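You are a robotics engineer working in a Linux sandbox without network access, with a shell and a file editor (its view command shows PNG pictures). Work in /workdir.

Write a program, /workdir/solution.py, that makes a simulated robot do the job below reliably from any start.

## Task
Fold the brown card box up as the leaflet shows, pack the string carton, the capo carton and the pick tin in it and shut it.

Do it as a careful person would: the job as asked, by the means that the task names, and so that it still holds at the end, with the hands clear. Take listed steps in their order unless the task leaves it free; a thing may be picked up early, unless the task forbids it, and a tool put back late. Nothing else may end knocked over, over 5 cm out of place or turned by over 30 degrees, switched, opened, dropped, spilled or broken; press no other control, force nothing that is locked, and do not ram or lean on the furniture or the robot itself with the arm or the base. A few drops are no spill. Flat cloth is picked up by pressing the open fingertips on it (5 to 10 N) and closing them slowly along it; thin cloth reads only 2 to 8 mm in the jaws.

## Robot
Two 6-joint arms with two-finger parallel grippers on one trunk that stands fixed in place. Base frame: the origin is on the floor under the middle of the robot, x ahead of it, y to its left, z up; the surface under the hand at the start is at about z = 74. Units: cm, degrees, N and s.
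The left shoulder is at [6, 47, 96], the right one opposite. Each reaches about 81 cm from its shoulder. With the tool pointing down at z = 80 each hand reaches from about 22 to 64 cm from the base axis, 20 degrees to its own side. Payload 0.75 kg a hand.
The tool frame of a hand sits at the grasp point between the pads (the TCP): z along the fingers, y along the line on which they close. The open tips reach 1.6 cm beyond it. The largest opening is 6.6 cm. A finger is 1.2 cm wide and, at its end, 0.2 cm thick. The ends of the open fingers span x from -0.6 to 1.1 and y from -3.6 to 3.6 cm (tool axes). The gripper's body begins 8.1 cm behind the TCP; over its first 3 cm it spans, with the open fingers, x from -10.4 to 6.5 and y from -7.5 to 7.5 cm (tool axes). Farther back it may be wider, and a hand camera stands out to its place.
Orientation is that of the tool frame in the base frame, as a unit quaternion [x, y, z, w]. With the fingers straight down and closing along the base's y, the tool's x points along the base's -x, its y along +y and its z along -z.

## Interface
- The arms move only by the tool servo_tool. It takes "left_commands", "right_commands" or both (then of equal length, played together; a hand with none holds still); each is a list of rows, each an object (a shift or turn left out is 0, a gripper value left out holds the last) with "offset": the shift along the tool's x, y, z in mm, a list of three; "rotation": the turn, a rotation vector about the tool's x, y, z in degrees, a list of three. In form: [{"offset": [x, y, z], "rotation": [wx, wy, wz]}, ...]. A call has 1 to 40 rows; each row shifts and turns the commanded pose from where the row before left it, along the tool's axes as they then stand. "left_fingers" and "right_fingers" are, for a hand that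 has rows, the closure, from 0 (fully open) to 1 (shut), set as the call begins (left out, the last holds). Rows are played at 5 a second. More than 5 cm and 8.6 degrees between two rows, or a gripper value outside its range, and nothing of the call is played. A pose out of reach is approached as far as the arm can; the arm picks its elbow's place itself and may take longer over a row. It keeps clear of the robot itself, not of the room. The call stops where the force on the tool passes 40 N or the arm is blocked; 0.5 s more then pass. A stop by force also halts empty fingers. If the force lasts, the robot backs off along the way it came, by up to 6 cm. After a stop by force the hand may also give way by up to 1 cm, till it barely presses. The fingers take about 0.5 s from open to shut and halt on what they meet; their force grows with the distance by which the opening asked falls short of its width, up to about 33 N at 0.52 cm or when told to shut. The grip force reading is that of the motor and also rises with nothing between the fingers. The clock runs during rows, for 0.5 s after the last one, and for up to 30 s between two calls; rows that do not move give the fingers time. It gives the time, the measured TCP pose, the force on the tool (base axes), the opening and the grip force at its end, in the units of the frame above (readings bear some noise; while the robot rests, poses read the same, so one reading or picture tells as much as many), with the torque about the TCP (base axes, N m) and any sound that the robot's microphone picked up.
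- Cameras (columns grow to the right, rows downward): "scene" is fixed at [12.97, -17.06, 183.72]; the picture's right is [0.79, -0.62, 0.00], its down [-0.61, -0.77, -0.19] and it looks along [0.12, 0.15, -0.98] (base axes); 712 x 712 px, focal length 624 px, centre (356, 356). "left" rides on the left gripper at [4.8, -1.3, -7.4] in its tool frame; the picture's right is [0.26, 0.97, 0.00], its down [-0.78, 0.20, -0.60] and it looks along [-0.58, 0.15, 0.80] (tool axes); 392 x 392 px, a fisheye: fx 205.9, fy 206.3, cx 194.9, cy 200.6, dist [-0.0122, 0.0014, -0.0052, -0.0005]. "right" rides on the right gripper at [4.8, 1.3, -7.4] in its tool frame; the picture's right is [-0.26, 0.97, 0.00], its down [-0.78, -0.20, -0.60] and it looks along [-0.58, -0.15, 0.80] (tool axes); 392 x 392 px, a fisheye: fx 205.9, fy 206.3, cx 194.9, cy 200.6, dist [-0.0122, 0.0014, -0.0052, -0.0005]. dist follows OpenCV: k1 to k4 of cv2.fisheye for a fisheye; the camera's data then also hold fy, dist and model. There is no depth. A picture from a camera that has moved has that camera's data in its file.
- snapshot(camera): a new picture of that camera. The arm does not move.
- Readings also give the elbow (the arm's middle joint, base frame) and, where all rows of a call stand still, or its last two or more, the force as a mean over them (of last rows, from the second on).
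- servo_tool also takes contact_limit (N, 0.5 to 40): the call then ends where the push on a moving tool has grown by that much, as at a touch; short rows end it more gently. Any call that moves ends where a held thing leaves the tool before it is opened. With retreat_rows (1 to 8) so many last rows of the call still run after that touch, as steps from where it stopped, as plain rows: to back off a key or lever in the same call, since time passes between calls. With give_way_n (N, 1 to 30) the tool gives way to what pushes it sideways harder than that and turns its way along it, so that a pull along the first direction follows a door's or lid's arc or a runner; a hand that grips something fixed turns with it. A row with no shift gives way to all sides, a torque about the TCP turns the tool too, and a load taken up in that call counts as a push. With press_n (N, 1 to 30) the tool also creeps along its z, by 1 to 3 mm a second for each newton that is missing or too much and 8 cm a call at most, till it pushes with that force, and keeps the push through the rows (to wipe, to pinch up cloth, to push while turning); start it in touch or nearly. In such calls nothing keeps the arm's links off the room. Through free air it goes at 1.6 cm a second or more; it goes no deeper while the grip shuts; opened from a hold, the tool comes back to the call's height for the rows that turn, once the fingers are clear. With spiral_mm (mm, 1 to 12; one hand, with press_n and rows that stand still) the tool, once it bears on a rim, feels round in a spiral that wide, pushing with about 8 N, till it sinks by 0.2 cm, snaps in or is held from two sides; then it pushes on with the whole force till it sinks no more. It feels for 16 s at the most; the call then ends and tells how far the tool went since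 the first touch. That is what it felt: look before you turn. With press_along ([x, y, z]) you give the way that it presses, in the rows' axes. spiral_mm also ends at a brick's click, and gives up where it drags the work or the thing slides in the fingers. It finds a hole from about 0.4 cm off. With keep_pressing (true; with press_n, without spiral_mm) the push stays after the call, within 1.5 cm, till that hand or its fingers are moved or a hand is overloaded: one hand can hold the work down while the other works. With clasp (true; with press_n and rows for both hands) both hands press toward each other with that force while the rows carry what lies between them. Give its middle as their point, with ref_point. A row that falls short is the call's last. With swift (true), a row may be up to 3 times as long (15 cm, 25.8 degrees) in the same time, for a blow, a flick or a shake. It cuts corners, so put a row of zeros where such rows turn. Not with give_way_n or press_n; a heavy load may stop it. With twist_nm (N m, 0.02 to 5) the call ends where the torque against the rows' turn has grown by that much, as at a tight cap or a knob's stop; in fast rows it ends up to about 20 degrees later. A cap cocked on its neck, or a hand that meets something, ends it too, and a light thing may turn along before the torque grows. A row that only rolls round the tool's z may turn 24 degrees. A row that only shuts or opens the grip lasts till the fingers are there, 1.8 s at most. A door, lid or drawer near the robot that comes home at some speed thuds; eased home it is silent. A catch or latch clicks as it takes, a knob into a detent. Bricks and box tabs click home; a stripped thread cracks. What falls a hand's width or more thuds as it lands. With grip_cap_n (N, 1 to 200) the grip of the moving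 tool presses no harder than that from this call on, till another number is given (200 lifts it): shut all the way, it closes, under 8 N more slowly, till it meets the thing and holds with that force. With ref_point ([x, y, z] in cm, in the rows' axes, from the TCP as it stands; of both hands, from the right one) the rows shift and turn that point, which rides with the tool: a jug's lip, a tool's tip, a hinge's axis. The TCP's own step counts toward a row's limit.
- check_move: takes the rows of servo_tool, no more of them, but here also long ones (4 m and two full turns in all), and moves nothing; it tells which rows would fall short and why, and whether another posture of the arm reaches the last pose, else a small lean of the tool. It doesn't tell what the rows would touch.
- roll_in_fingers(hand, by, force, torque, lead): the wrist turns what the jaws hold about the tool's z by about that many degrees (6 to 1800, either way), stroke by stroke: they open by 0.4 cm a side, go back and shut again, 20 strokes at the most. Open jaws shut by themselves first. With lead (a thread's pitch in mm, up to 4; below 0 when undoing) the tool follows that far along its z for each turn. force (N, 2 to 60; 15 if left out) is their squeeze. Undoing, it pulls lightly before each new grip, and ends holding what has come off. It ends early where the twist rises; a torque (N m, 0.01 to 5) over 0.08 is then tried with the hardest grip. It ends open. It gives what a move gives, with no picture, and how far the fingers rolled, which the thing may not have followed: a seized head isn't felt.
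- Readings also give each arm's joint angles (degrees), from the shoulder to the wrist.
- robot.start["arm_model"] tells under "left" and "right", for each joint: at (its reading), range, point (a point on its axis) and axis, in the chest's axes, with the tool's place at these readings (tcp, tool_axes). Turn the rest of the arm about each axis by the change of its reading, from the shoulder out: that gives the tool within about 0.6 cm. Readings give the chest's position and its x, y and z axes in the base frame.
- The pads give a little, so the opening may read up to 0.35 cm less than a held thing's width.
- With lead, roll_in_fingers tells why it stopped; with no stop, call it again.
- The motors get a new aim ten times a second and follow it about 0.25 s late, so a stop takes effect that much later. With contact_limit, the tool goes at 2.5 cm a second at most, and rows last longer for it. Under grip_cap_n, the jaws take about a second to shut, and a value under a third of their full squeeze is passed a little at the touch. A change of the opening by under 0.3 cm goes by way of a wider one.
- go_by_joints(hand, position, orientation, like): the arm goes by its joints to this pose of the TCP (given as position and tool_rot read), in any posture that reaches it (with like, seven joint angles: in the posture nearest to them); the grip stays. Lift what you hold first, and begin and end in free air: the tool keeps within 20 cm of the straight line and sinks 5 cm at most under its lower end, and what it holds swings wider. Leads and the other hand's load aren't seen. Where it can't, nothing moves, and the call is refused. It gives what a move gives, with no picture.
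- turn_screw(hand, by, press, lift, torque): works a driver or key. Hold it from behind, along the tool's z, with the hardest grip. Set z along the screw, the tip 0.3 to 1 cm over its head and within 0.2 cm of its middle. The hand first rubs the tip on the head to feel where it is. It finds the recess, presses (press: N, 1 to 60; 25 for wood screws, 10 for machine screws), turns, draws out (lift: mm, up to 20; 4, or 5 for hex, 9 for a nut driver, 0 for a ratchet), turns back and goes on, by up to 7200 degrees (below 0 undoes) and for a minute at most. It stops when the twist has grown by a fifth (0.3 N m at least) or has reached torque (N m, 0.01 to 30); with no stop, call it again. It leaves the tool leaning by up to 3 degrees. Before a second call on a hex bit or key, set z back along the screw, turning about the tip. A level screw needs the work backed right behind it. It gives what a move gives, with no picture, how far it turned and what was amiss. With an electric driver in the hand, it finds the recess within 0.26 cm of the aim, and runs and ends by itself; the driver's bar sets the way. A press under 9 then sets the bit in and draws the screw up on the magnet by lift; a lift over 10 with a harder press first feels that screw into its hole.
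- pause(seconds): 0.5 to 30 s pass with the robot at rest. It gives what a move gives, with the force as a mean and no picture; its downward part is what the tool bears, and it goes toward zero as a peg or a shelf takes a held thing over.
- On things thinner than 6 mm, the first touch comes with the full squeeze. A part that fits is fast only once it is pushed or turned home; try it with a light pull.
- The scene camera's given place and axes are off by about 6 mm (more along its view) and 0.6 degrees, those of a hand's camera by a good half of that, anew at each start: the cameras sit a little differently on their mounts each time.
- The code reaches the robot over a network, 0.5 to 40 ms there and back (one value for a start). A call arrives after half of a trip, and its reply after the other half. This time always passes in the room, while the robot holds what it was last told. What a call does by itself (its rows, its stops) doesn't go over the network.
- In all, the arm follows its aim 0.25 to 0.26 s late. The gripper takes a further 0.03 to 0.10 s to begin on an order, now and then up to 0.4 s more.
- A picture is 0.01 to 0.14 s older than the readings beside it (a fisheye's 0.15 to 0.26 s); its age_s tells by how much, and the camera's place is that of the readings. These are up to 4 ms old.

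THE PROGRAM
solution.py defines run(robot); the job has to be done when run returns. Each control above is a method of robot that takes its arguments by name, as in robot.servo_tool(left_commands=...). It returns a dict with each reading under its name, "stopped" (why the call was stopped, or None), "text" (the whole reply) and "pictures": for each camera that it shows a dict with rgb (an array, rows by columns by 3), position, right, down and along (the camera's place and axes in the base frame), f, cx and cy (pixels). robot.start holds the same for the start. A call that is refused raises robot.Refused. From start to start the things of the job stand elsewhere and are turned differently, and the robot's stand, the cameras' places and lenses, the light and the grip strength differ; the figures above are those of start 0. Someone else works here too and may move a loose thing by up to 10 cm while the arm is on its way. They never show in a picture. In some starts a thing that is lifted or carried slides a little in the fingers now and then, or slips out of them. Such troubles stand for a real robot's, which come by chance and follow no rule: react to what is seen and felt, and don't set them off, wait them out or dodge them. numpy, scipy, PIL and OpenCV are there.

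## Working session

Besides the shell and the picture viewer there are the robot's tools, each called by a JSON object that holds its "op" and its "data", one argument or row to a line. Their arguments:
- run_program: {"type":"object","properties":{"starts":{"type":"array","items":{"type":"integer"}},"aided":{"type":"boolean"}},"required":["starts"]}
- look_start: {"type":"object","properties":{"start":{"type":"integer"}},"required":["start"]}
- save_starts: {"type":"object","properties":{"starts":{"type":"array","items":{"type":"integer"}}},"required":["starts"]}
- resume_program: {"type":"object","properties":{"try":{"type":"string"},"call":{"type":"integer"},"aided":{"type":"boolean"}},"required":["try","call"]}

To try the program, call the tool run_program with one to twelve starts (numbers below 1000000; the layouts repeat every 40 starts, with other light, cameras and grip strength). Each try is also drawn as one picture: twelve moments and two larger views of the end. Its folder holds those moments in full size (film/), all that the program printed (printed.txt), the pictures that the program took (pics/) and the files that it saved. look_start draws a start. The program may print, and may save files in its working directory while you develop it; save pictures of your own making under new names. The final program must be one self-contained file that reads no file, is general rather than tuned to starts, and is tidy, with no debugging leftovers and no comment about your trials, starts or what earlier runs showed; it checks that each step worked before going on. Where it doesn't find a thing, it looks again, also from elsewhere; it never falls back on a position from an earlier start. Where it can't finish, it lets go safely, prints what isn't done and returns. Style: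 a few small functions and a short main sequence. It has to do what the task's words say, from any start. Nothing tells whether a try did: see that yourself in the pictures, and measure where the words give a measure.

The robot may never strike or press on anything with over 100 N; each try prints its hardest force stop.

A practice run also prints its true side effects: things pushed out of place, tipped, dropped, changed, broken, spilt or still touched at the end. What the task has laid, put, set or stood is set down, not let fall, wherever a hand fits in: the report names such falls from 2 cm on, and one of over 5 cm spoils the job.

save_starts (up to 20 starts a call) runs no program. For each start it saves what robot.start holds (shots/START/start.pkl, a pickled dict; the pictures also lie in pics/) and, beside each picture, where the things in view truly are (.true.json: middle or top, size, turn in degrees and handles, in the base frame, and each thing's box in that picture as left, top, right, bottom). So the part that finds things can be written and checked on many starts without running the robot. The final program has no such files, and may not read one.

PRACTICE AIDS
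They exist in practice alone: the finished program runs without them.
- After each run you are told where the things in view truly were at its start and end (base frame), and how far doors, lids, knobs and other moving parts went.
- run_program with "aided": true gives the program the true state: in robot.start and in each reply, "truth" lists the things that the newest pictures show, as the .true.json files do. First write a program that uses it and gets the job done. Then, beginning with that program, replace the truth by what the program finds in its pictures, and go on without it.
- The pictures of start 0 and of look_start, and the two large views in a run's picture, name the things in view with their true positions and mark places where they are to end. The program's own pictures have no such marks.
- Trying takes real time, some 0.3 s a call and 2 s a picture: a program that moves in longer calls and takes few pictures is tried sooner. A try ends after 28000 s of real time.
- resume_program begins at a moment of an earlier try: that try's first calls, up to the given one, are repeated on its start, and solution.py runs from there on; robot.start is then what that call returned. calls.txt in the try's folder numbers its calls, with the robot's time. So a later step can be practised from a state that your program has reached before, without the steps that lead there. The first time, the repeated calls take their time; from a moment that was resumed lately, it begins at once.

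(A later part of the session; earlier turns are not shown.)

{"op": "run_program", "data": {
  "starts": [136,82,25,13,21],
  "aided": true
}}

```text
start 136: the program ran to its end; ended at 1169 s after 588 calls; force stops 0; side effects: none; picture: runs/090_start136/film.png
truly, at the start (base frame, cm): brown card box middle [45.0, 5.3, 74.1], turned 168.0 degrees; string carton middle [37.2, -41.7, 74.8], turned 23.0 degrees; brown card box inside top [45.0, 5.1, 74.3], turned 168.0 degrees; capo carton middle [51.8, -40.0, 74.8], turned 154.0 degrees; pick tin middle [48.0, 35.5, 74.8], turned -82.0 degrees; brown card box right front ear middle [35.2, 18.8, 74.1], turned to -0.0 degrees (shut 90.0, open 0.0); brown card box front wall middle [47.3, 16.4, 74.1], turned to -0.0 degrees (shut 90.0, open 0.0); brown card box right side middle [32.9, 7.8, 74.1], turned to 0.0 degrees (shut 90.0, open 0.0); brown card box wall top middle [47.9, 19.3, 74.1], turned to -0.0 degrees (shut 90.0, open 0.0); brown card box inner wall middle [48.5, 22.2, 74.1], turned to -0.0 degrees (shut 90.0, open 0.0); brown card box right back ear middle [30.6, -3.2, 74.1], turned to 0.0 degrees (shut 90.0, open 0.0); brown card box left front ear middle [59.3, 13.8, 74.1], turned to -0.0 degrees (shut 90.0, open 0.0); brown card box back wall middle [42.7, -5.8, 74.1], turned to -0.0 degrees (shut 90.0, open 0.0); brown card box left side middle [57.0, 2.8, 74.1], turned to 0.0 degrees (shut 90.0, open 0.0); brown card box lid flap middle [38.3, -26.5, 74.1], turned to 0.0 degrees (shut 90.0, open 0.0); brown card box lid middle [40.5, -16.3, 74.1], turned to 0.0 degrees (shut 90.0, open 0.0)
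truly, at the end (base frame, cm): brown card box middle [37.3, 2.5, 74.1], turned -174.0 degrees; brown card box inside top [37.3, 2.3, 74.3], turned -174.0 degrees; brown card box wall top middle [36.4, 10.8, 79.5], turned to 80.0 degrees (shut 90.0, open 0.0); brown card box front wall middle [36.3, 11.1, 76.8], turned to 89.6 degrees (shut 90.0, open 0.0); brown card box inner wall middle [36.4, 10.4, 77.0], turned to 99.1 degrees (shut 90.0, open 0.0); brown card box lid flap middle [36.4, 10.0, 76.9], turned to 86.5 degrees (shut 90.0, open 0.0); brown card box right back ear middle [31.4, -6.5, 76.8], turned to 89.8 degrees (shut 90.0, open 0.0); brown card box back wall middle [38.2, -6.2, 76.8], turned to 87.7 degrees (shut 90.0, open 0.0); brown card box lid middle [37.3, 1.8, 79.3], turned to 93.3 degrees (shut 90.0, open 0.0); brown card box right lid wing middle [28.2, 1.1, 77.2], turned to 90.9 degrees (shut 90.0, open 0.0); brown card box right side middle [27.6, 1.5, 76.8], turned to 89.5 degrees (shut 90.0, open 0.0); brown card box left side middle [46.9, 3.5, 76.8], turned to 89.5 degrees (shut 90.0, open 0.0)
truly, parts that move: brown card box right front ear turns from 90 (shut) to 0 (open) degrees: -0 at the start, -46.4 to 151.4 on the way, 89.6 at the end; brown card box front wall turns from 90 (shut) to 0 (open) degrees: -0 at the start, -0.3 to 90.9 on the way, 89.6 at the end; brown card box right side turns from 90 (shut) to 0 (open) degrees: 0 at the start, 0 to 151.1 on the way, 89.5 at the end; brown card box wall top turns from 90 (shut) to 0 (open) degrees: -0 at the start, -0.9 to 82 on the way, 80 at the end; brown card box inner wall turns from 90 (shut) to 0 (open) degrees: -0 at the start, -0 to 125.5 on the way, 99.1 at the end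; brown card box right back ear turns from 90 (shut) to 0 (open) degrees: 0 at the start, -46.3 to 154.8 on the way, 89.8 at the end; brown card box left front ear turns from 90 (shut) to 0 (open) degrees: -0 at the start, -20.9 to 149.4 on the way, 89.6 at the end; brown card box back wall turns from 90 (shut) to 0 (open) degrees: -0 at the start, -1.7 to 90.6 on the way, 87.7 at the end

start 82: the program ran to its end; ended at 1308 s after 674 calls; force stops 0; side effects: none; picture: runs/090_start82/film.png
truly, at the start (base frame, cm): brown card box middle [43.7, -1.6, 74.1], turned -170.0 degrees; string carton middle [66.7, -38.9, 74.8], turned 163.0 degrees; brown card box inside top [43.8, -1.7, 74.3], turned -170.0 degrees; capo carton middle [38.4, -46.3, 74.8], turned -89.0 degrees; pick tin middle [47.9, 29.0, 74.8], turned 5.0 degrees; brown card box right lid wing middle [36.7, -25.7, 74.1], turned to 0.0 degrees (shut 90.0, open 0.0); brown card box right front ear middle [29.6, 7.3, 74.1], turned to -0.0 degrees (shut 90.0, open 0.0); brown card box lid flap middle [49.6, -33.5, 74.1], turned to 0.0 degrees (shut 90.0, open 0.0); brown card box front wall middle [41.7, 9.6, 74.1], turned to -0.0 degrees (shut 90.0, open 0.0); brown card box wall top middle [41.2, 12.5, 74.1], turned to -0.0 degrees (shut 90.0, open 0.0); brown card box inner wall middle [40.6, 15.4, 74.1], turned to -0.0 degrees (shut 90.0, open 0.0); brown card box lid middle [47.7, -23.3, 74.1], turned to 0.0 degrees (shut 90.0, open 0.0); brown card box right side middle [31.6, -3.8, 74.1], turned to 0.0 degrees (shut 90.0, open 0.0); brown card box right back ear middle [33.6, -14.9, 74.1], turned to 0.0 degrees (shut 90.0, open 0.0); brown card box left front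 ear middle [53.8, 11.7, 74.1], turned to -0.0 degrees (shut 90.0, open 0.0); brown card box back wall middle [45.8, -12.7, 74.1], turned to -0.0 degrees (shut 90.0, open 0.0)
truly, at the end (base frame, cm): brown card box middle [37.7, 2.2, 74.1], turned -173.0 degrees; string carton middle [34.4, -1.3, 75.1], turned 97.0 degrees; brown card box inside top [37.7, 2.0, 74.3], turned -173.0 degrees; capo carton middle [41.7, -0.8, 75.1], turned 97.0 degrees; pick tin middle [39.5, 6.8, 75.1], turned 161.0 degrees; brown card box lid flap middle [38.7, -6.8, 95.2], turned to 67.8 degrees (shut 90.0, open 0.0); brown card box right lid wing middle [29.7, -8.4, 86.6], turned to 90.6 degrees (shut 90.0, open 0.0); brown card box lid middle [39.0, -9.4, 86.3], turned to 43.8 degrees (shut 90.0, open 0.0); brown card box wall top middle [36.7, 10.5, 79.5], turned to 80.6 degrees (shut 90.0, open 0.0); brown card box right front ear middle [30.0, 9.7, 76.9], turned to 89.6 degrees (shut 90.0, open 0.0); brown card box front wall middle [36.7, 10.8, 76.8], turned to 89.5 degrees (shut 90.0, open 0.0); brown card box inner wall middle [36.8, 10.1, 77.0], turned to 98.5 degrees (shut 90.0, open 0.0); brown card box left lid wing middle [47.8, -6.3, 86.6], turned to 93.1 degrees (shut 90.0, open 0.0); brown card box right back ear middle [31.9, -6.9, 76.9], turned to 90.7 degrees (shut 90.0, open 0.0); brown card box back wall middle [38.9, -8.2, 76.2], turned to 49.7 degrees (shut 90.0, open 0.0); brown card box left back ear middle [45.4, -5.3, 76.9], turned to 90.1 degrees (shut 90.0, open 0.0)
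truly, parts that move: brown card box right lid wing turns from 90 (shut) to 0 (open) degrees: 0 at the start, 0 to 161.5 on the way, 90.6 at the end; brown card box right front ear turns from 90 (shut) to 0 (open) degrees: -0 at the start, -35.7 to 152 on the way, 89.6 at the end; brown card box lid flap turns from 90 (shut) to 0 (open) degrees: 0 at the start, 0 to 121.1 on the way, 67.8 at the end; brown card box front wall turns from 90 (shut) to 0 (open) degrees: -0 at the start, -1.2 to 91.6 on the way, 89.5 at the end; brown card box wall top turns from 90 (shut) to 0 (open) degrees: -0 at the start, -0.4 to 82.7 on the way, 80.6 at the end; brown card box inner wall turns from 90 (shut) to 0 (open) degrees: -0 at the start, -0 to 126.3 on the way, 98.5 at the end; brown card box lid turns from 90 (shut) to 0 (open) degrees: 0 at the start, -1 to 76.7 on the way, 43.8 at the end; brown card box right side turns from 90 (shut) to 0 (open) degrees: 0 at the start, -0.1 to 148.7 on the way, 88.8 at the end

start 25: the program ran to its end; ended at 1365 s after 710 calls; force stops 0; side effects: none; picture: runs/090_start25/film.png
truly, at the start (base frame, cm): brown card box middle [33.7, 2.7, 74.1], turned -3.0 degrees; string carton middle [33.0, -28.5, 74.8], turned -39.0 degrees; brown card box inside top [33.7, 2.8, 74.3], turned -3.0 degrees; capo carton middle [52.5, -23.6, 74.8], turned -113.0 degrees; pick tin middle [29.6, 43.8, 74.8], turned 123.0 degrees; brown card box wall top middle [32.9, -11.6, 74.1], turned to -0.0 degrees (shut 90.0, open 0.0); brown card box inner wall middle [32.7, -14.6, 74.1], turned to -0.0 degrees (shut 90.0, open 0.0); brown card box front wall middle [33.0, -8.6, 74.1], turned to -0.0 degrees (shut 90.0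, open 0.0); brown card box back wall middle [34.4, 14.0, 74.1], turned to -0.0 degrees (shut 90.0, open 0.0); brown card box right front ear middle [45.3, -9.3, 74.1], turned to -0.0 degrees (shut 90.0, open 0.0); brown card box left front ear middle [20.8, -7.9, 74.1], turned to -0.0 degrees (shut 90.0, open 0.0); brown card box left back ear middle [22.1, 14.6, 74.1], turned to 0.0 degrees (shut 90.0, open 0.0); brown card box lid middle [35.0, 24.8, 74.1], turned to 0.0 degrees (shut 90.0, open 0.0); brown card box right back ear middle [46.6, 13.2, 74.1], turned to 0.0 degrees (shut 90.0, open 0.0); brown card box left side middle [21.4, 3.4, 74.1], turned to 0.0 degrees (shut 90.0, open 0.0); brown card box right side middle [46.0, 1.9, 74.1], turned to 0.0 degrees (shut 90.0, open 0.0)
truly, at the end (base frame, cm): brown card box middle [37.2, -2.2, 74.1], turned -4.0 degrees; string carton middle [33.5, -3.9, 75.1], turned 85.0 degrees; brown card box inside top [37.2, -2.0, 74.3], turned -4.0 degrees; capo carton middle [40.5, -4.8, 75.1], turned 86.0 degrees; pick tin middle [39.9, 2.8, 75.1], turned 28.0 degrees; brown card box wall top middle [36.6, -10.5, 79.5], turned to 77.6 degrees (shut 90.0, open 0.0); brown card box left front ear middle [29.9, -10.0, 76.8], turned to 89.6 degrees (shut 90.0, open 0.0); brown card box front wall middle [36.6, -10.8, 76.8], turned to 89.6 degrees (shut 90.0, open 0.0); brown card box inner wall middle [36.6, -10.1, 77.0], turned to 101.5 degrees (shut 90.0, open 0.0); brown card box lid flap middle [36.7, -9.7, 76.7], turned to 85.6 degrees (shut 90.0, open 0.0); brown card box left back ear middle [31.1, 6.6, 76.8], turned to 89.8 degrees (shut 90.0, open 0.0); brown card box back wall middle [37.9, 6.6, 76.8], turned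 to 87.8 degrees (shut 90.0, open 0.0); brown card box lid middle [37.3, -1.5, 79.2], turned to 94.2 degrees (shut 90.0, open 0.0); brown card box left side middle [27.6, -1.5, 76.8], turned to 89.7 degrees (shut 90.0, open 0.0); brown card box left lid wing middle [28.1, -1.1, 77.1], turned to 91.2 degrees (shut 90.0, open 0.0); brown card box right back ear middle [44.6, 5.6, 76.8], turned to 89.5 degrees (shut 90.0, open 0.0)
truly, parts that move: brown card box wall top turns from 90 (shut) to 0 (open) degrees: -0 at the start, -0.3 to 80.5 on the way, 77.6 at the end; brown card box inner wall turns from 90 (shut) to 0 (open) degrees: -0 at the start, -0 to 125.3 on the way, 101.5 at the end; brown card box front wall turns from 90 (shut) to 0 (open) degrees: -0 at the start, -0.3 to 90.5 on the way, 89.6 at the end; brown card box back wall turns from 90 (shut) to 0 (open) degrees: -0 at the start, -1.9 to 90.5 on the way, 87.8 at the end; brown card box right front ear turns from 90 (shut) to 0 (open) degrees: -0 at the start, -29.7 to 148.8 on the way, 89.6 at the end; brown card box left front ear turns from 90 (shut) to 0 (open) degrees: -0 at the start, -35.3 to 152.2 on the way, 89.6 at the end; brown card box left back ear turns from 90 (shut) to 0 (open) degrees: 0 at the start, -35.2 to 155.6 on the way, 89.8 at the end; brown card box lid turns from 90 (shut) to 0 (open) degrees: 0 at the start, -0.9 to 94.2 on the way, 94.2 at the end

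start 13: the program ran to its end; ended at 1221 s after 637 calls; force stops 1, the hardest at 40 N; side effects: none; picture: runs/090_start13/film.png
truly, at the start (base frame, cm): brown card box middle [33.8, 1.0, 74.1], turned 178.0 degrees; string carton middle [34.3, -49.1, 74.8], turned 157.0 degrees; brown card box inside top [33.8, 0.8, 74.3], turned 178.0 degrees; capo carton middle [60.5, -40.9, 74.8], turned -138.0 degrees; pick tin middle [40.4, 28.0, 74.8], turned 102.0 degrees; brown card box front wall middle [34.3, 12.3, 74.1], turned to -0.0 degrees (shut 90.0, open 0.0); brown card box wall top middle [34.4, 15.3, 74.1], turned to -0.0 degrees (shut 90.0, open 0.0); brown card box left side middle [46.1, 0.5, 74.1], turned to 0.0 degrees (shut 90.0, open 0.0); brown card box left front ear middle [46.6, 11.7, 74.1], turned to -0.0 degrees (shut 90.0, open 0.0); brown card box inner wall middle [34.6, 18.2, 74.1], turned to -0.0 degrees (shut 90.0, open 0.0); brown card box right side middle [21.5, 1.5, 74.1], turned to 0.0 degrees (shut 90.0, open 0.0); brown card box right front ear middle [22.0, 12.8, 74.1], turned to -0.0 degrees (shut 90.0, open 0.0); brown card box back wall middle [33.3, -10.3, 74.1], turned to -0.0 degrees (shut 90.0, open 0.0); brown card box lid middle [32.8, -21.1, 74.1], turned to 0.0 degrees (shut 90.0, open 0.0); leaflet middle [61.1, -4.8, 87.3], turned -93.0 degrees; brown card box left back ear middle [45.6, -10.8, 74.1], turned to 0.0 degrees (shut 90.0, open 0.0)
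truly, at the end (base frame, cm): brown card box middle [37.5, 2.7, 74.1], turned -174.0 degrees; brown card box inside top [37.6, 2.5, 74.3], turned -174.0 degrees; brown card box wall top middle [36.7, 11.0, 79.5], turned to 79.4 degrees (shut 90.0, open 0.0); brown card box front wall middle [36.7, 11.3, 76.8], turned to 89.6 degrees (shut 90.0, open 0.0); brown card box inner wall middle [36.7, 10.6, 77.0], turned to 99.7 degrees (shut 90.0, open 0.0); brown card box lid flap middle [36.8, 10.1, 76.8], turned to 86.0 degrees (shut 90.0, open 0.0); brown card box right back ear middle [31.7, -6.3, 76.8], turned to 89.9 degrees (shut 90.0, open 0.0); brown card box back wall middle [38.4, -6.1, 76.8], turned to 87.7 degrees (shut 90.0, open 0.0); brown card box lid middle [37.6, 2.0, 79.2], turned to 93.9 degrees (shut 90.0, open 0.0); brown card box right side middle [27.9, 1.7, 76.8], turned to 89.7 degrees (shut 90.0, open 0.0); brown card box right lid wing middle [28.4, 1.3, 77.1], turned to 90.1 degrees (shut 90.0, open 0.0); brown card box left side middle [47.2, 3.6, 76.8], turned to 89.7 degrees (shut 90.0, open 0.0); leaflet middle [62.1, -4.4, 87.3], turned -94.0 degrees
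truly, parts that move: brown card box front wall turns from 90 (shut) to 0 (open) degrees: -0 at the start, -2.5 to 90.6 on the way, 89.6 at the end; brown card box wall top turns from 90 (shut) to 0 (open) degrees: -0 at the start, -0.3 to 81.6 on the way, 79.4 at the end; brown card box left side turns from 90 (shut) to 0 (open) degrees: 0 at the start, 0 to 147 on the way, 89.7 at the end; brown card box left front ear turns from 90 (shut) to 0 (open) degrees: -0 at the start, -27.9 to 151.5 on the way, 89.6 at the end; brown card box inner wall turns from 90 (shut) to 0 (open) degrees: -0 at the start, -0 to 126 on the way, 99.7 at the end; brown card box right side turns from 90 (shut) to 0 (open) degrees: 0 at the start, 0 to 154.8 on the way, 89.7 at the end; brown card box right front ear turns from 90 (shut) to 0 (open) degrees: -0 at the start, -58.3 to 152.3 on the way, 89.6 at the end; brown card box back wall turns from 90 (shut) to 0 (open) degrees: -0 at the start, -1.9 to 90.5 on the way, 87.7 at the end

start 21: the program ran to its end; ended at 1338 s after 696 calls; force stops 0; side effects: none; picture: runs/090_start21/film.png
truly, at the start (base frame, cm): brown card box middle [40.1, 16.6, 74.1], turned 164.0 degrees; string carton middle [37.9, -32.8, 74.8], turned -96.0 degrees; brown card box inside top [40.0, 16.4, 74.3], turned 164.0 degrees; capo carton middle [52.4, -17.4, 74.8], turned -3.0 degrees; pick tin middle [42.3, 43.7, 74.8], turned 119.0 degrees; brown card box lid middle [33.8, -4.7, 74.1], turned to 0.0 degrees (shut 90.0, open 0.0); brown card box lid flap middle [30.9, -14.6, 74.1], turned to 0.0 degrees (shut 90.0, open 0.0); brown card box left lid wing middle [44.6, -8.2, 74.1], turned to 0.0 degrees (shut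 90.0, open 0.0); brown card box wall top middle [44.1, 30.3, 74.1], turned to -0.0 degrees (shut 90.0, open 0.0); brown card box front wall middle [43.2, 27.4, 74.1], turned to -0.0 degrees (shut 90.0, open 0.0); brown card box inner wall middle [44.9, 33.1, 74.1], turned to -0.0 degrees (shut 90.0, open 0.0); brown card box right lid wing middle [22.9, -1.8, 74.1], turned to 0.0 degrees (shut 90.0, open 0.0); brown card box back wall middle [36.9, 5.7, 74.1], turned to -0.0 degrees (shut 90.0, open 0.0); brown card box right front ear middle [31.4, 30.8, 74.1], turned to -0.0 degrees (shut 90.0, open 0.0); brown card box left front ear middle [55.0, 23.9, 74.1], turned to -0.0 degrees (shut 90.0, open 0.0); brown card box left back ear middle [48.7, 2.3, 74.1], turned to 0.0 degrees (shut 90.0, open 0.0)
truly, at the end (base frame, cm): brown card box middle [38.1, 1.0, 74.1], turned -175.0 degrees; brown card box inside top [38.1, 0.8, 74.3], turned -175.0 degrees; brown card box wall top middle [37.4, 9.3, 79.5], turned to 78.9 degrees (shut 90.0, open 0.0); brown card box front wall middle [37.4, 9.7, 76.8], turned to 89.6 degrees (shut 90.0, open 0.0); brown card box right back ear middle [32.1, -7.9, 76.8], turned to 90.1 degrees (shut 90.0, open 0.0); brown card box inner wall middle [37.4, 9.0, 77.0], turned to 100.2 degrees (shut 90.0, open 0.0); brown card box back wall middle [38.9, -7.7, 76.8], turned to 87.8 degrees (shut 90.0, open 0.0); brown card box lid middle [38.2, 0.3, 79.2], turned to 94.0 degrees (shut 90.0, open 0.0); brown card box right lid wing middle [29.0, -0.2, 77.1], turned to 90.1 degrees (shut 90.0, open 0.0); brown card box right side middle [28.5, 0.2, 76.8], turned to 89.7 degrees (shut 90.0, open 0.0); brown card box left side middle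 [47.8, 1.8, 76.8], turned to 89.7 degrees (shut 90.0, open 0.0)
truly, parts that move: brown card box lid turns from 90 (shut) to 0 (open) degrees: 0 at the start, -0.8 to 94.5 on the way, 94 at the end; brown card box lid flap turns from 90 (shut) to 0 (open) degrees: 0 at the start, 0 to 123.6 on the way, 85.8 at the end; brown card box left lid wing turns from 90 (shut) to 0 (open) degrees: 0 at the start, 0 to 164 on the way, 96.5 at the end; brown card box wall top turns from 90 (shut) to 0 (open) degrees: -0 at the start, -0.6 to 81.2 on the way, 78.9 at the end; brown card box front wall turns from 90 (shut) to 0 (open) degrees: -0 at the start, -2.6 to 91.3 on the way, 89.6 at the end; brown card box inner wall turns from 90 (shut) to 0 (open) degrees: -0 at the start, -0 to 126.4 on the way, 100.2 at the end; brown card box right lid wing turns from 90 (shut) to 0 (open) degrees: 0 at the start, 0 to 160.1 on the way, 90.1 at the end; brown card box back wall turns from 90 (shut) to 0 (open) degrees: -0 at the start, -1.6 to 90.6 on the way, 87.8 at the end
```

```bash
cd /workdir; grep "SNAG\|UNFIN\|LOOK shut\|DONE 1" runs/090_start82/brief.txt; ./L 090_start82 15 | cut -c1-220 | head -150
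```

```text
DONE 1 make_room call 66 t124 real109
  SNAG 466 Snag('the box has moved') ['pack:1065', 'shift_box:834', 'slide_box:815']
  SNAG 484 Snag('the box has moved') ['pack:1065', 'shift_box:834', 'slide_box:815']
DONE 10 pack string carton call 522 t1036 real778
  SNAG 528 Snag('the box has moved') ['pack:1065', 'shift_box:834', 'slide_box:815']
DONE 11 pack capo carton call 561 t1098 real822
DONE 12 pack pick tin call 581 t1127 real842
DONE 13 mend_lid call 606 t1164 real873
DONE 14 raise_lid call 632 t1229 real936
632 LOOK shut_lid:1488 n=483 moved[-0. -0.  0.] err[-0.04 -0.23 -0.49] back 42.7/43.2 lid 24.0/23.9 flap 64.0/63.8 cpu2.7 
  SNAG 650 Snag('dev: before the press') ['shut_lid:1493', 'press_lid:1673']
662 LOOK shut_lid:1488 n=357 moved[ 0.76 -2.09 -0.47] err[ 0.91 -3.29 -0.45] back 81.4/49.7 lid 98.9/43.8 flap 86.0/67.8 cpu7.3 
673 LOOK shut_lid:1496 n=313 moved[-0.57  0.03  0.1 ] err[ 0.34 -3.26 -0.35] back 80.4/49.7 lid 96.5/43.8 flap 86.0/67.8 cpu3.0 
DONE 15 shut_lid call 673 t1305 real1001
--- 15 shut_lid
632 LOOK shut_lid:1488 n=483 moved[-0. -0.  0.] err[-0.04 -0.23 -0.49] back 42.7/43.2 lid 24.0/23.9 flap 64.0/63.8 cpu2.7 
633 tuck_flap:1452 L[0.28 -11.26  2.46] e[0.27 -0.26 -0.04] F[3 -4 4] w0.00/19 R[0.07 24.91 5.1][0.1 29.11 1.35] e[0.07 -0.08 -0.1] F[6 0 3] w5.63/0  
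635 LOOK tuck_flap:1453 n=384 moved[-0.01  0.15  0.07] err[-0.05 -0.08 -0.42] cpu1.0 
636 tuck_flap:1454 L[0.26 -9.15 2.4] e[0.26 -0.15 -0.1] F[4 -4 3] w0.00/19  
637 tuck_flap:1455 R[-0.77 5.33 6.83][-0.73 9.52 3.09] e[-0.73 0.85 -0.15] F[5 6 4] w5.62/0  lid=64 back=90 box(38.0,1.0,188,0) stri[34.8 -2.4 75.1]y98 capo[42.  -1.9 75.1]y98 pick[39.6  5.8 75.1]y162
638 settle:328 R[-0.05 4.36 7.12][0.04 8.54 3.31] e[-0.  -0.12 0.07] F[2 5 1] w5.65/0  lid=66 box(37.8,1.0,187,0)
639 settle:328 R[0.03 4.33 7.04][0.01 8.54 3.26] e[0.02 -0.15 0.03] F[-4 0 -2] w5.66/1  
640 settle:328 R[0.09 4.36 7.18][0.04 8.56 3.38] e[0.07 -0.12 0.15] F[-7 -3 -2] w5.66/0  
641 tuck_flap:1457 L[0.16 -14.09 10.93] e[0.15 -0.09 -0.07] F[-3 1 -5] w0.00/19  
643 LOOK tuck_flap:1459 n=303 moved[0.2  0.37 0.44] err[ 0.05 -0.01  0.02] cpu1.0 
644 tuck_flap:1461 L[0.21 -9.7 10.22] e[0.2 0.  0.02] F[5 -5 2] w0.00/19  lid=65
645 tuck_flap:1461 L[0.13 -8.86 9.43] e[0.13 0.04 0.13] F[3 -5 4] w0.00/19  flap=71
646 tuck_flap:1461 L[0.14 -7.88 8.79] e[0.14 -0.07 0.15] F[4 -6 4] w0.00/19  flap=90
647 tuck_flap:1461 L[0.12 -6.75 8.55] e[0.13 -0.05 0.1] F[2 -7 3] w0.00/19  flap=108
648 tuck_flap:1463 R[0.32 4.42 6.91][0.25 8.71 3.02] e[0.27 0.08 0.24] F[9 10 12] w5.80/4 L[0.05 -6.61 7.35] e[0.06 -0.2 -0.04] F[3 -7 2] w0.00/19  flap=117 lid=69 box(37.9,1.1,187,0)
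649 tuck_flap:1463 R[0.05 4.31 6.41][-0.03 8.58 2.54] e[0.01 -0.04 0.14] F[2 4 9] w5.76/4 L[0.17 -6.77 6.41] e[0.16 -0.07 0.01] F[-1 -1 2] w0.00/20  flap=121 lid=77 back=89 box(38.0,1.4,187,0) stri[34.8 -2.  75.1]y98 cap
650 tuck_flap:1465 L[0.25 -11.07 11.06] e[0.24 -0.06 0.06] F[-3 3 -4] w0.00/20  flap=97 box(38.1,1.5,187,0)
  SNAG 650 Snag('dev: before the press') ['shut_lid:1493', 'press_lid:1673']
651 release:297 L[0.18 -11.07 11.23] e[-0.06 -0.01 0.17] F[-5 4 -4] w0.00/19  
652 release:298 L[0.2 -11.09 11.23] e[-0.04 -0.03 0.17] F[-5 4 -4] w0.00/18  
653 release:297 R[0.24 3.9 6.43][0.07 8.06 2.65] e[0.2 -0.32 0.1] F[1 3 3] w5.63/0  flap=96 box(37.9,1.9,187,0) stri[34.6 -1.5 75.1]y98 capo[41.9 -1.  75.1]y97 pick[39.6  6.6 75.1]y161
654 release:298 R[0.27 3.51 6.76][0.08 8.34 2.36] e[0.23 -0.37 0.12] F[3 4 2] w6.54/1  flap=68 lid=73
655 back_off:1511 R[0.9  4.38 10.4][0.6 9.16 5.97] e[0.56 -0.51 0.14] F[-7 -4 -4] w6.53/0  lid=56 back=76 box(37.7,2.1,187,0)
656 back_off:1511 R[1.5  5.25 13.98][1.08 10.01 9.54] e[0.55 -0.5  0.11] F[-8 -5 -2] w6.53/0  lid=52 back=65 box(37.7,2.2,187,0)
657 back_off:1514 L[4.68 -26.85 24.08] e[0.08 -0.08 0.22] F[0 -2 -5] w0.00/19  
659 back_off:1514 R[11.17 23.3 23.89][11.84 29.8 23.86] e[0.3 -0.28 0.01] F[-6 -4 2] w6.53/0  lid=44 back=50
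662 LOOK shut_lid:1488 n=357 moved[ 0.76 -2.09 -0.47] err[ 0.91 -3.29 -0.45] back 81.4/49.7 lid 98.9/43.8 flap 86.0/67.8 cpu7.3 
663 press_lid:1471 L[-0.1 -6.1 10.97] e[-0.1 -0.1 -0.03] F[4 -6 2] w0.00/19  
664 press_lid:1473 L[-0.09 -5.97 6.73] e[-0.08 0.03 -0.26] F[-1 0 3] w0.00/19  
665 press_lid:1473 L[0.05 -6.  5.62] e[0.05 -0.  -0.38] F[-2 2 3] w0.00/18  
666 press_lid:1473 L[0.11 -6.08 4.81] e[0.11 -0.06 -0.64] F[-1 1 3] w0.00/19  
667 press_lid:1473 L[0.32 -6.39 4.1] e[0.3 -0.35 -1.34] F[0 -1 2] w0.00/20  
668 press_lid:1476 R[11.05 24.97 26.64][11.79 31.46 26.63] e[-0.08 -0.14 -0.02] F[1 0 -4] w6.53/0  
669 press_lid:1477 R[11.  24.98 26.81][11.75 31.47 26.8] e[-0.12 -0.13 0.15] F[0 -2 -2] w6.53/0  
670 rise:339 L[0.38 -6.26 9.8] e[-0.04 0.19 -0.16] F[-1 -1 -4] w0.00/19  
671 withdraw:651 L[5.34 -28.73 23.93] e[-0.02 0.15 0.07] F[-3 5 1] w0.00/19 R[11.11 21.27 23.78][11.85 27.76 23.78] e[-0.02 -0.24 -0.08] F[-1 1 1] w6.53/0  
673 LOOK shut_lid:1496 n=313 moved[-0.57  0.03  0.1 ] err[ 0.34 -3.26 -0.35] back 80.4/49.7 lid 96.5/43.8 flap 86.0/67.8 cpu3.0 
DONE 15 shut_lid call 673 t1305 real1001
END nw=91 nfe=90 flap=68 front=90 top=81 inner=98 lid=44 ns=89 nbe=91 ffe=90 back=50 fw=93 fs=89 fbe=90
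```

```bash
cd /workdir; grep -n "^def \|^class \|^[A-Z_]* = " src/c_job.py; for r in runs/090_*; do echo $r; grep "SNAG\|UNFIN\|DONE 1[3-5]" $r/brief.txt | cut -c1-200; done
```

```text
5:STATIONS = {"close": (34.7, 3, 174), "middle": (38.7, 1.8, 174), "turned": (38, 0.5, 186)}
8:class Job(Rig):
36:def locate_box(box, pictures, hinges):
51:def look(job, arm, states=({},)):
73:def confirm(job, arm, states=({},)):
80:def span(arm, point):
84:def strain(arm, point):
89:def easiest(arm, poses, rows):
96:VIEWS = [(31, 12, 92, 180, (0, 0)), (36, 24, 86, 110, (0, 0)), (38, 12, 88, 70, (0, 25)), (42, 12, 90, 10, (10, 0)),
100:def find_blank(job):
112:def gather_views(job, arm):
124:def gather_touches(job, arm):
136:def solve_arms(box, pose, views, touches):
153:def aim_scene_camera(job, picture):
163:def calibrate(job):
181:def drag(job, paths, force):
189:def slide_box(job, goal):
206:def shift_box(job, station):
217:LOOKOUTS = [(30, 27, 98), (32, 46, 96), (44, 34, 96), (36, 12, 98)]
220:def nearer(job, item):
224:def upstanding(box):
229:def room(points, obstacles):
236:def lies_on(box, stretch, point):
241:def sight(job, item):
257:def study(job, item):
267:def find(job, item):
283:def roomy_place(job, arm, item):
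295:def hold_front_wall(job):
299:def leave_front_wall(job):
305:def tug(job, item):
334:GRIP_HEIGHT = 0.5
337:def grasp(arm, item):
346:def jaws_fit(box, arm, item, half=4.2):
351:def handy(box, arm, item):
355:def pick(job, arm, item):
370:def held(arm, item):
374:def put(job, arm, item, T, height):
389:def carrying(job, arm, item):
400:def clearance(job, points):
409:def free_place(job, arm, item):
418:def set_aside(job, arm, item, height):
425:def make_room(job):
435:def berth(job, arm, item):
442:def pack(job, item):
459:def crease(box, name):
466:def stance(arm, H, u, h, roll=0, finger=0, tilt=0):
472:def hold(job, arm, spot, lean, force=18, facing=(1, 0)):
480:def pinch_rim(job, arm, name, step):
493:def roll_up(job, arm, name, width, step):
511:def prise(job, arm, name):
530:def push_over(job, arm, name, angle, tilt):
549:FOLDS = {  # station, the holding fingertips' spot and lean, the pushing hand's tilt, least and wanted angle
555:KEEPS = 0.585
558:def fold_up(job, name):
581:def gauge(job, arm, name):
589:def ear_grip(box, name, angle, above=0):
597:def turn_ear(job, arm, name):
621:def fold_ears(job, end):
635:def astride(job, arm, u, h, lean, finger=0, push=(0, 0)):
641:def on_arc(job, arm, radius, angle, lean, finger=0, force=2):
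646:def scoop_front(job, arm):
654:def crease_inner_wall(job, arm):
674:ROLL = ((40, 4.2, 4.8), (25, 4, 4.5), (10, 3.3, 4.1), (4, 2.6, 3.6), (0, 1.8, 3.1), (0, 1.5, 2.4), (0, 1.5, 1.6), (0, 1.5, 0))
675:LOCKED = {"front": 90, "top": 80, "inner": 100}
679:def is_creased(box):
683:def look_at_front(job, bends):
689:def roll_over_ears(job, arm):
703:def draw_down(job, arm):
709:def press_tabs_home(job, arm):
732:def front_locked(job):
736:def close_front(job):
768:LID_STATES = [{"back": back, "lid": lid, "flap": 64}
772:def mend_lid(job):
782:def lid_stands(box):
786:def lift_by_wing(job, arm):
800:def raise_lid(job):
823:def tuck_flap(job):
847:def press_lid(job):
860:TUCKED = [{"back": 88, "lid": lid, "flap": 86} for lid in (92, 80)]
863:def shut_lid(job):
881:def back_off(job):
898:def attempt(job, step, *args):
908:def plan(job):
915:def run(robot):
runs/090_start13
  SNAG 358 Snag('stopped in row 9 (right hand): the force on the tool passed its limit at 40 N (the readings are from after the stop); the commanded pose is now  ['fold_up:1183', 'shift_box:834', 'sli
  SNAG 487 Snag("the capo carton isn't in the hand") ['pack:1069', '__enter__:141', 'carrying:1012']
DONE 13 mend_lid call 569 t1079 real814
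DONE 14 raise_lid call 595 t1147 real879
  SNAG 613 Snag('dev: before the press') ['shut_lid:1493', 'press_lid:1673']
DONE 15 shut_lid call 636 t1218 real941
runs/090_start136
DONE 13 mend_lid call 520 t1029 real755
DONE 14 raise_lid call 545 t1096 real819
  SNAG 564 Snag('dev: before the press') ['shut_lid:1493', 'press_lid:1673']
DONE 15 shut_lid call 587 t1167 real875
runs/090_start21
  SNAG 71 Snag("the capo carton isn't in the hand") ['make_room:1053', 'set_aside:1040', '__enter__:141']
  SNAG 560 Slip('stopped in row 15 (right hand): the held thing left the tool; the commanded pose is now the measured one') ['pack:1070', 'travel:311', 'move:290']
DONE 13 mend_lid call 626 t1195 real892
DONE 14 raise_lid call 651 t1263 real954
  SNAG 672 Snag('dev: before the press') ['shut_lid:1493', 'press_lid:1673']
DONE 15 shut_lid call 695 t1335 real1014
runs/090_start25
  SNAG 378 Snag("the far wing can't be lifted") ['fold_up:1187', 'prise:1148']
DONE 13 mend_lid call 638 t1213 real897
DONE 14 raise_lid call 662 t1280 real966
  SNAG 687 Snag('dev: after the press') ['shut_lid:1493', 'press_lid:1674']
DONE 15 shut_lid call 709 t1362 real1033
runs/090_start82
  SNAG 466 Snag('the box has moved') ['pack:1065', 'shift_box:834', 'slide_box:815']
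  SNAG 484 Snag('the box has moved') ['pack:1065', 'shift_box:834', 'slide_box:815']
  SNAG 528 Snag('the box has moved') ['pack:1065', 'shift_box:834', 'slide_box:815']
DONE 13 mend_lid call 606 t1164 real873
DONE 14 raise_lid call 632 t1229 real936
  SNAG 650 Snag('dev: before the press') ['shut_lid:1493', 'press_lid:1673']
DONE 15 shut_lid call 673 t1305 real1001
```

```bash
cd /workdir; sed -n 1,80p src/c_job.py; sed -n 178,216p src/c_job.py; sed -n 765,935p src/c_job.py
```

```text
# ---------------------------------------------------------------- keeping track

STATIONS = {"close": (34.7, 3, 174), "middle": (38.7, 1.8, 174), "turned": (38, 0.5, 186)}


class Job(Rig):
    """The rig and what it knows of the things. lead is the arm at the box's front, rear the one at its lid."""

    def __init__(self, robot):
        super().__init__(robot)
        self.box, self.goods = Thing(blank_panels(), CARD, brown), goods()
        self.lead, self.rear = self.arms

    def station(self, name):
        x, y, yaw = STATIONS[name]
        return frame(np.diag([1, SIGN[self.lead.side], 1])) @ frame(rz(yaw), (x, y, TABLE + CARD / 2))

    def other(self, arm):
        return self.rear if arm is self.lead else self.lead

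    def at(self, x, y, z, lean=0, facing=(1, 0), finger=0):
        """A pose in the box's frame; the hand leans toward the lid."""
        return hand(self.box.pose, (x, y, z), facing, (0, lean), (0, finger))

    def withdraw(self, **options):
        away = {arm: arm.home for arm in self.arms if not near(arm.aim, arm.home, 1, 3)}
        if away:
            self.travel(away, pace=4, **options)
        for arm in self.arms:
            if arm.guessed:
                self.swing(arm, arm.home)


def locate_box(box, pictures, hinges):
    """Tries the box's known place, and wherever else in its surroundings a picture seems to show it."""
    pose, angles = box.pose, box.angles
    best = (fit_thing(box, pictures, hinges), box.pose, box.angles)
    for picture in pictures:
        box.pose, box.angles = pose, angles
        search(box, picture, 13, range(-30, 31, 3))
        if not near(box.pose, best[1], 1.2, 4):
            count = fit_thing(box, pictures, hinges)
            if count > 1.2 * best[0]:
                best = (count, box.pose, box.angles)
    count, box.pose, box.angles = best
    return count


def look(job, arm, states=({},)):
    """Finds the box anew, and takes over the hinge angles, of those offered, that the pictures bear out best."""
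    def score(state):
        box.angles = {**seen, **state}
        return support(box, pictures)
    box, pictures = job.box, [job.picture(), job.picture(arm)]
    pose, angles = box.pose, box.angles
    hinges = [name for name, angle in angles.items() if angle or name in states[0]]
    for _ in range(3):
        before = box.pose
        count, seen = locate_box(box, pictures, hinges), box.angles
        if states[0]:
            box.angles = {**seen, **max(states, key=score)}
            count = fit_thing(box, pictures, hinges)
        if not states[0] or near(box.pose, before, 1, 3):
            break
    if count < (80 if near(box.pose, pose, 2, 6) else 180):
        box.pose, box.angles = pose, angles
        raise Snag("the box isn't seen")
    box.angles = {**angles, **{name: box.angles[name] for name in states[0]}}


def confirm(job, arm, states=({},)):
    """Refines the box's place just before a hand touches it."""
    pose = job.box.pose
    look(job, arm, states)
    expect(near(job.box.pose, pose, 1.5, 5), "the box has moved")


def span(arm, point):

# ---------------------------------------------------------------- moving things about

def drag(job, paths, force):
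    """Slides pressed fingertips along their paths, with what lies under them. The one that goes farther presses harder."""
    ways = {arm: apply(path[-1], TIP) - apply(arm.aim, TIP) for arm, path in paths.items()}
    longest = max(map(np.linalg.norm, ways.values()))
    pushes = {arm: force * (0.3 + 0.7 * np.linalg.norm(way) / longest) * (0.45 * unit(way) - UP) for arm, way in ways.items()}
    job.move({arm: [(T, pushes[arm]) for T in (arm.aim, *path)] for arm, path in paths.items()}, pace=0.7)


def slide_box(job, goal):
    box = job.box
    pins = {arm: job.at(*easiest(arm, (box.pose, goal), rows))
            for arm, rows in ((job.lead, [-4.5]), (job.rear, [26, 22, 17]))}
    job.travel({arm: shifted(T, UP) for arm, T in pins.items()}, jaws=dict.fromkeys(pins, 0))
    confirm(job, job.lead)
    job.press(pins, 6)
    for _ in range(3):
        moves = [slid(box.pose, u / 5 * slide(box.pose, goal)) @ np.linalg.inv(box.pose) for u in range(1, 6)]
        drag(job, {arm: [M @ arm.aim for M in moves] for arm in pins}, 13)
        box.pose = goal
        look(job, job.lead)
        if near(box.pose, goal, 0.5, 1.5) or not near(box.pose, goal, 2, 6):
            break
    job.rise(*pins)


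def shift_box(job, station):
    """Slides the box under two fingertips to where both hands reach the next fold."""
    job.withdraw()
    look(job, job.lead)
    for _ in range(4):
        if near(job.box.pose, job.station(station), 1.0, 2.5):
            return job.withdraw()
        slide_box(job, job.station(station))
    raise Snag("the box can't be slid into reach")



# ---------------------------------------------------------------- the lid

LID_STATES = [{"back": back, "lid": lid, "flap": 64}
              for back in range(0, 60, 5) for lid in range(max(0, back - 27), back + 9, 2)]


def mend_lid(job):
    """Folds the wings and the flap up again where the packing has pushed them down."""
    for name in ("far wing", "near wing", "flap"):
        *_, least, _ = FOLDS[name]
        gauge(job, job.rear, name)
        if job.box.angles[name] < least:
            fold_up(job, name)
    shift_box(job, "turned")


def lid_stands(box):
    return box.angles["back"] + box.angles["lid"] > 55


def lift_by_wing(job, arm):
    def wing(back, up=0):
        return hand(job.box.frames(back=back, lid=back / 6)["lid"], (9.2, 24, 2.2 + up), (0, 1), (0, 35))
    job.travel({arm: wing(0, 4)}, jaws={arm: 4})
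    job.settle(arm)
    job.move({arm: [wing(0)]}, pace=1.5)
    job.grip(arm, 0, 15)
    expect(0.06 < arm.width < 0.6, "the lid's wing isn't in the jaws")
    job.move({arm: [wing(a) for a in range(5, 61, 5)]}, pace=1.5, wait=3)
    job.move({arm: [wing(a) for a in (50, 40, 30, 22)]}, pace=2)
    job.grip(arm, 2.5, wait=0.4)
    job.move({arm: [wing(22, 6), job.at(0, 36, 18, 30)]})


def raise_lid(job):
    """Lifts the lid by a wing and then pushes it over from behind, so that the back wall and the lid stay up."""
    def behind(back, lid, along):
        return job.at(*apply(np.linalg.inv(box.pose) @ box.frames(back=back, lid=lid)["lid"], (0, 13.96 + along, -0.3)), 50)
    box, rear = job.box, job.rear
    job.withdraw()
    look(job, job.lead, LID_STATES)
    hold_front_wall(job)
    confirm(job, rear)
    if box.angles["back"] < 18:
        lift_by_wing(job, rear)
        look(job, rear, LID_STATES)
        expect(box.angles["back"] > 12, "the back wall doesn't stay lifted")
    job.move({rear: [job.at(0, 38, 14, 35), job.at(0, 34, 1.2, 50)]}, jaws={rear: 0})
    job.move({rear: [behind(*w) for w in ((3, 1, 14.5), (20, 10, 14.5), (35, 22, 14), (50, 35, 11), (62, 48, 8),
                                          (75, 58, 6), (84, 65, 6))]}, pace=1, wait=4)
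    job.move({rear: [job.at(0, 15, 9, 50), job.at(0, 24, 12, 50)]}, pace=2)
    leave_front_wall(job)
    box.angles.update(back=50, lid=28)
    look(job, job.lead, LID_STATES)
    expect(lid_stands(box), "the lid doesn't stay up")


def tuck_flap(job):
    """One hand brings the lid down with both fingertips while the other steers the flap in behind the front wall."""
    def over(y, z=7.0, force=0):
        return job.at(0, y, z, 42, finger=-2.8), -force * UP

    def ahead(y, z, force=0):
        return job.at(0, y, z, -55), force * job.box.pose[:3, 1]
    lead, rear = job.lead, job.rear
    job.move({lead: [ahead(-14, 9), ahead(-11, 2.5)], rear: [over(28, 12), over(25, 5.2)]}, jaws={lead: 0, rear: 5.6})
    confirm(job, lead)
    job.move({lead: [ahead(-9, 2.5)]}, pace=1)
    job.move({rear: [over(16, 5.2), over(14), over(7), over(4.5, 7, 1.5)]}, pace=1)
    job.settle(rear)
    job.move({lead: [ahead(-14, 3.5), ahead(-14, 11)]}, wait=0.2)
    job.box.angles.update(back=90, lid=68, flap=58)
    confirm(job, lead)
    for point in ((-9.7, 10.2), (-8.9, 9.3, 1), (-7.8, 8.65, 2), (-6.7, 8.45, 3)):
        job.move({lead: [ahead(*point)]}, pace=1)
    for z, point in ((6.6, (-6.4, 7.4, 3)), (6.2, (-6.7, 6.4, 3))):
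        job.move({rear: [over(4.4, z, 5)], lead: [ahead(*point)]}, pace=0.7)
    job.settle(rear, 0.2)
    job.move({lead: [ahead(-11, 8), ahead(-11, 11)]}, pace=1)


def press_lid(job):
    """Presses the tucked lid down, and holds it there a while with the other hand drawn back."""
    lead, rear = job.lead, job.rear
    job.move({lead: [job.at(0, -6, 11, -35)]}, jaws={lead: 0})
    for z, force in ((7, 1), (6, 2), (5.45, 3), (5.45, 7)):
        job.move({lead: [(job.at(0, -6, z, -35), -force * UP)]}, pace=0.5)
        expect(z > 6.5 or lead.pose[2, 3] < lead.aim[2, 3] + 0.25, "the flap isn't behind the front wall")
    with suppress(Slip):
        job.move({rear: [shifted(rear.aim, job.box.pose[:3, :3] @ [0, 3.6, 2.8])]})
    job.move({rear: [rear.aim]}, wait=5.4)
    job.rise(lead, by=6)


TUCKED = [{"back": 88, "lid": lid, "flap": 86} for lid in (92, 80)]


def shut_lid(job):
    """Shuts the lid with its wings and flap inside the walls."""
    box = job.box
    job.withdraw()
    look(job, job.lead, TUCKED + LID_STATES)
    if not lid_stands(box):
        raise_lid(job)
    if box.angles["back"] < 75:
        tuck_flap(job)
    press_lid(job)
    job.withdraw(wait=3)
    box.angles.update(TUCKED[0])
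    look(job, job.lead, TUCKED + LID_STATES)
    expect(box.angles["back"] + box.angles["lid"] > 174, "the lid doesn't stay shut")


# ---------------------------------------------------------------- the whole job

def back_off(job):
    """Opens the jaws and draws both hands out the way their fingers point."""
    for arm in job.arms:
        with suppress(Snag):
            job.release(arm, 2 * JAW if arm.width > 0.1 else 0)
        for _ in range(5):
            if apply(arm.pose, TIP)[2] < TABLE + 9:
                arm.stay()
                with suppress(Snag):
                    job.move({arm: [shifted(arm.aim, 2 * (UP - arm.aim[:3, 2]))]}, pace=1.5)
    for arm in job.arms:
        with suppress(Snag):
            job.travel({arm: arm.home})
        with suppress(job.robot.Refused):
            job.swing(arm, arm.home)


def attempt(job, step, *args):
    for _ in range(8):
        try:
            return step(job, *args)
        except (Snag, job.robot.Refused) as snag:
            trouble = snag
            back_off(job)
    raise Unfinished(trouble)


def plan(job):
    return [(calibrate,), (make_room,),
            (fold_up, "far side"), (fold_up, "near side"), (fold_ears, "front"), (fold_ears, "back"), (close_front,),
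            (fold_up, "far wing"), (fold_up, "near wing"), (fold_up, "flap"),
            *((pack, item) for item in job.goods), (mend_lid,), (raise_lid,), (shut_lid,)]


def run(robot):
    job = Job(robot)
    try:
        for step in plan(job):
            attempt(job, *step)
    except Unfinished as trouble:
        print(f"The box isn't packed and shut: {trouble}.")
```

```bash
cd /workdir; cat ov.py; ls runs/090_start82/pics | tail -12; grep -n "^def \|^class \|    def " src/b_see.py
```

```text
# ov.py run call... : overlay of the model at the time of the picture
import sys,glob,json,pickle
for f in ('src/a_kin.py','src/b_see.py','src/c_job.py'): exec(open(f).read())
np.set_printoptions(precision=2,suppress=True,linewidth=200)
def load_run(run):
    d=(glob.glob(f'runs/{run}') or sorted(glob.glob(f'runs/{run}*')))[-1];P=pickle.load(open(d+'/poses.pkl','rb'))
    fs=[f for f in sorted(glob.glob(d+'/pics/*.png'),key=lambda f:int(f.split('/')[-1].split('_')[0])) if '/000_' not in f]
    out={}
    for (n,(name,pose,B,ang,true)),f in zip(sorted(P.items()),fs):
        assert name in f,(n,name,f)
        out[n]=(f,name,pose,B,ang,true)
    return out
def get(R,n):
    f,name,pose,B,ang,true=R[n];cam=json.load(open(f[:-4]+'.json'));cam['rgb']=cv2.imread(f)[...,::-1]
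    box=Thing(blank_panels(),CARD,brown);box.pose,box.angles=B,dict(ang)
    return Picture(cam,pose),box,true
def draw(p,things,size=560):
    k=size/p.rgb.shape[0];im=cv2.resize(np.ascontiguousarray(p.cam['rgb'][...,::-1]),(size,size),interpolation=cv2.INTER_CUBIC)
    for t in things:
        for u in p.pixels(t.silhouette(p.eye)[2]): cv2.circle(im,tuple(np.round((u+0.5)*k-0.5).astype(int)),1,(0,255,0),-1)
    return im
def sheet(ims,c=3):
    c=min(c,len(ims))
    while len(ims)%c: ims.append(np.zeros_like(ims[0]))
    cv2.imwrite('v/a.png',np.vstack([np.hstack(ims[i:i+c]) for i in range(0,len(ims),c)]))
if __name__=='__main__':
    R=load_run(sys.argv[1]);ims=[]
    for n in map(int,sys.argv[2:]):
        n=min(R,key=lambda k:abs(k-n));p,box,true=get(R,n);im=draw(p,[box]);cv2.putText(im,f'{n} {R[n][1]}',(4,16),0,0.55,(0,255,255),2);ims.append(im)
    sheet(ims)
677_left.json
677_left.png
695_scene.json
695_scene.png
696_left.json
696_left.png
706_scene.json
706_scene.png
707_left.json
707_left.png
708_scene.json
708_scene.png
5:class Picture:
6:    def __init__(self, cam, pose):
12:    def eye(self):
15:    def pixels(self, points):
25:    def shows(self, points):
30:    def sample(self, tint, points):
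36:def grid(x, y, z):
40:class Thing:
44:    def __init__(self, parts, thickness, tint):
59:    def frames(self, **angles):
67:    def placed(self, part, local):
71:    def silhouette(self, eye):
89:def steps_down(picture, thing, reach):
102:def find_edges(picture, thing, reach):
107:def misfit(picture, thing, edges):
113:def fit(thing, pictures, change, spread, reaches=(16, 8, 4, 3), most=np.inf):
115:    def errors(v):
126:def fit_thing(thing, pictures, hinges=()):
130:    def change(v):
136:def fit_camera(thing, picture, most=np.inf):
139:    def change(v):
144:def search(thing, picture, radius, yaws, cell=0.5):
165:def support(thing, pictures):
171:def mirrored(points):
175:def blank_panels():
195:def brown(r, g, b):
199:def vivid(r, g, b):
205:def purple(r, g, b):
209:def green(r, g, b):
213:def red(r, g, b):
220:class Item(Thing):
224:    def __init__(self, name, colour, outline, spot):
231:    def place(self):
235:    def flat(self):
239:    def on_edge(self):
243:    def top(self):
246:    def patches(self, picture, cell=0.5):
254:    def locate(self, picture, *expected):
265:    def study(self, pictures):
279:def goods():
```

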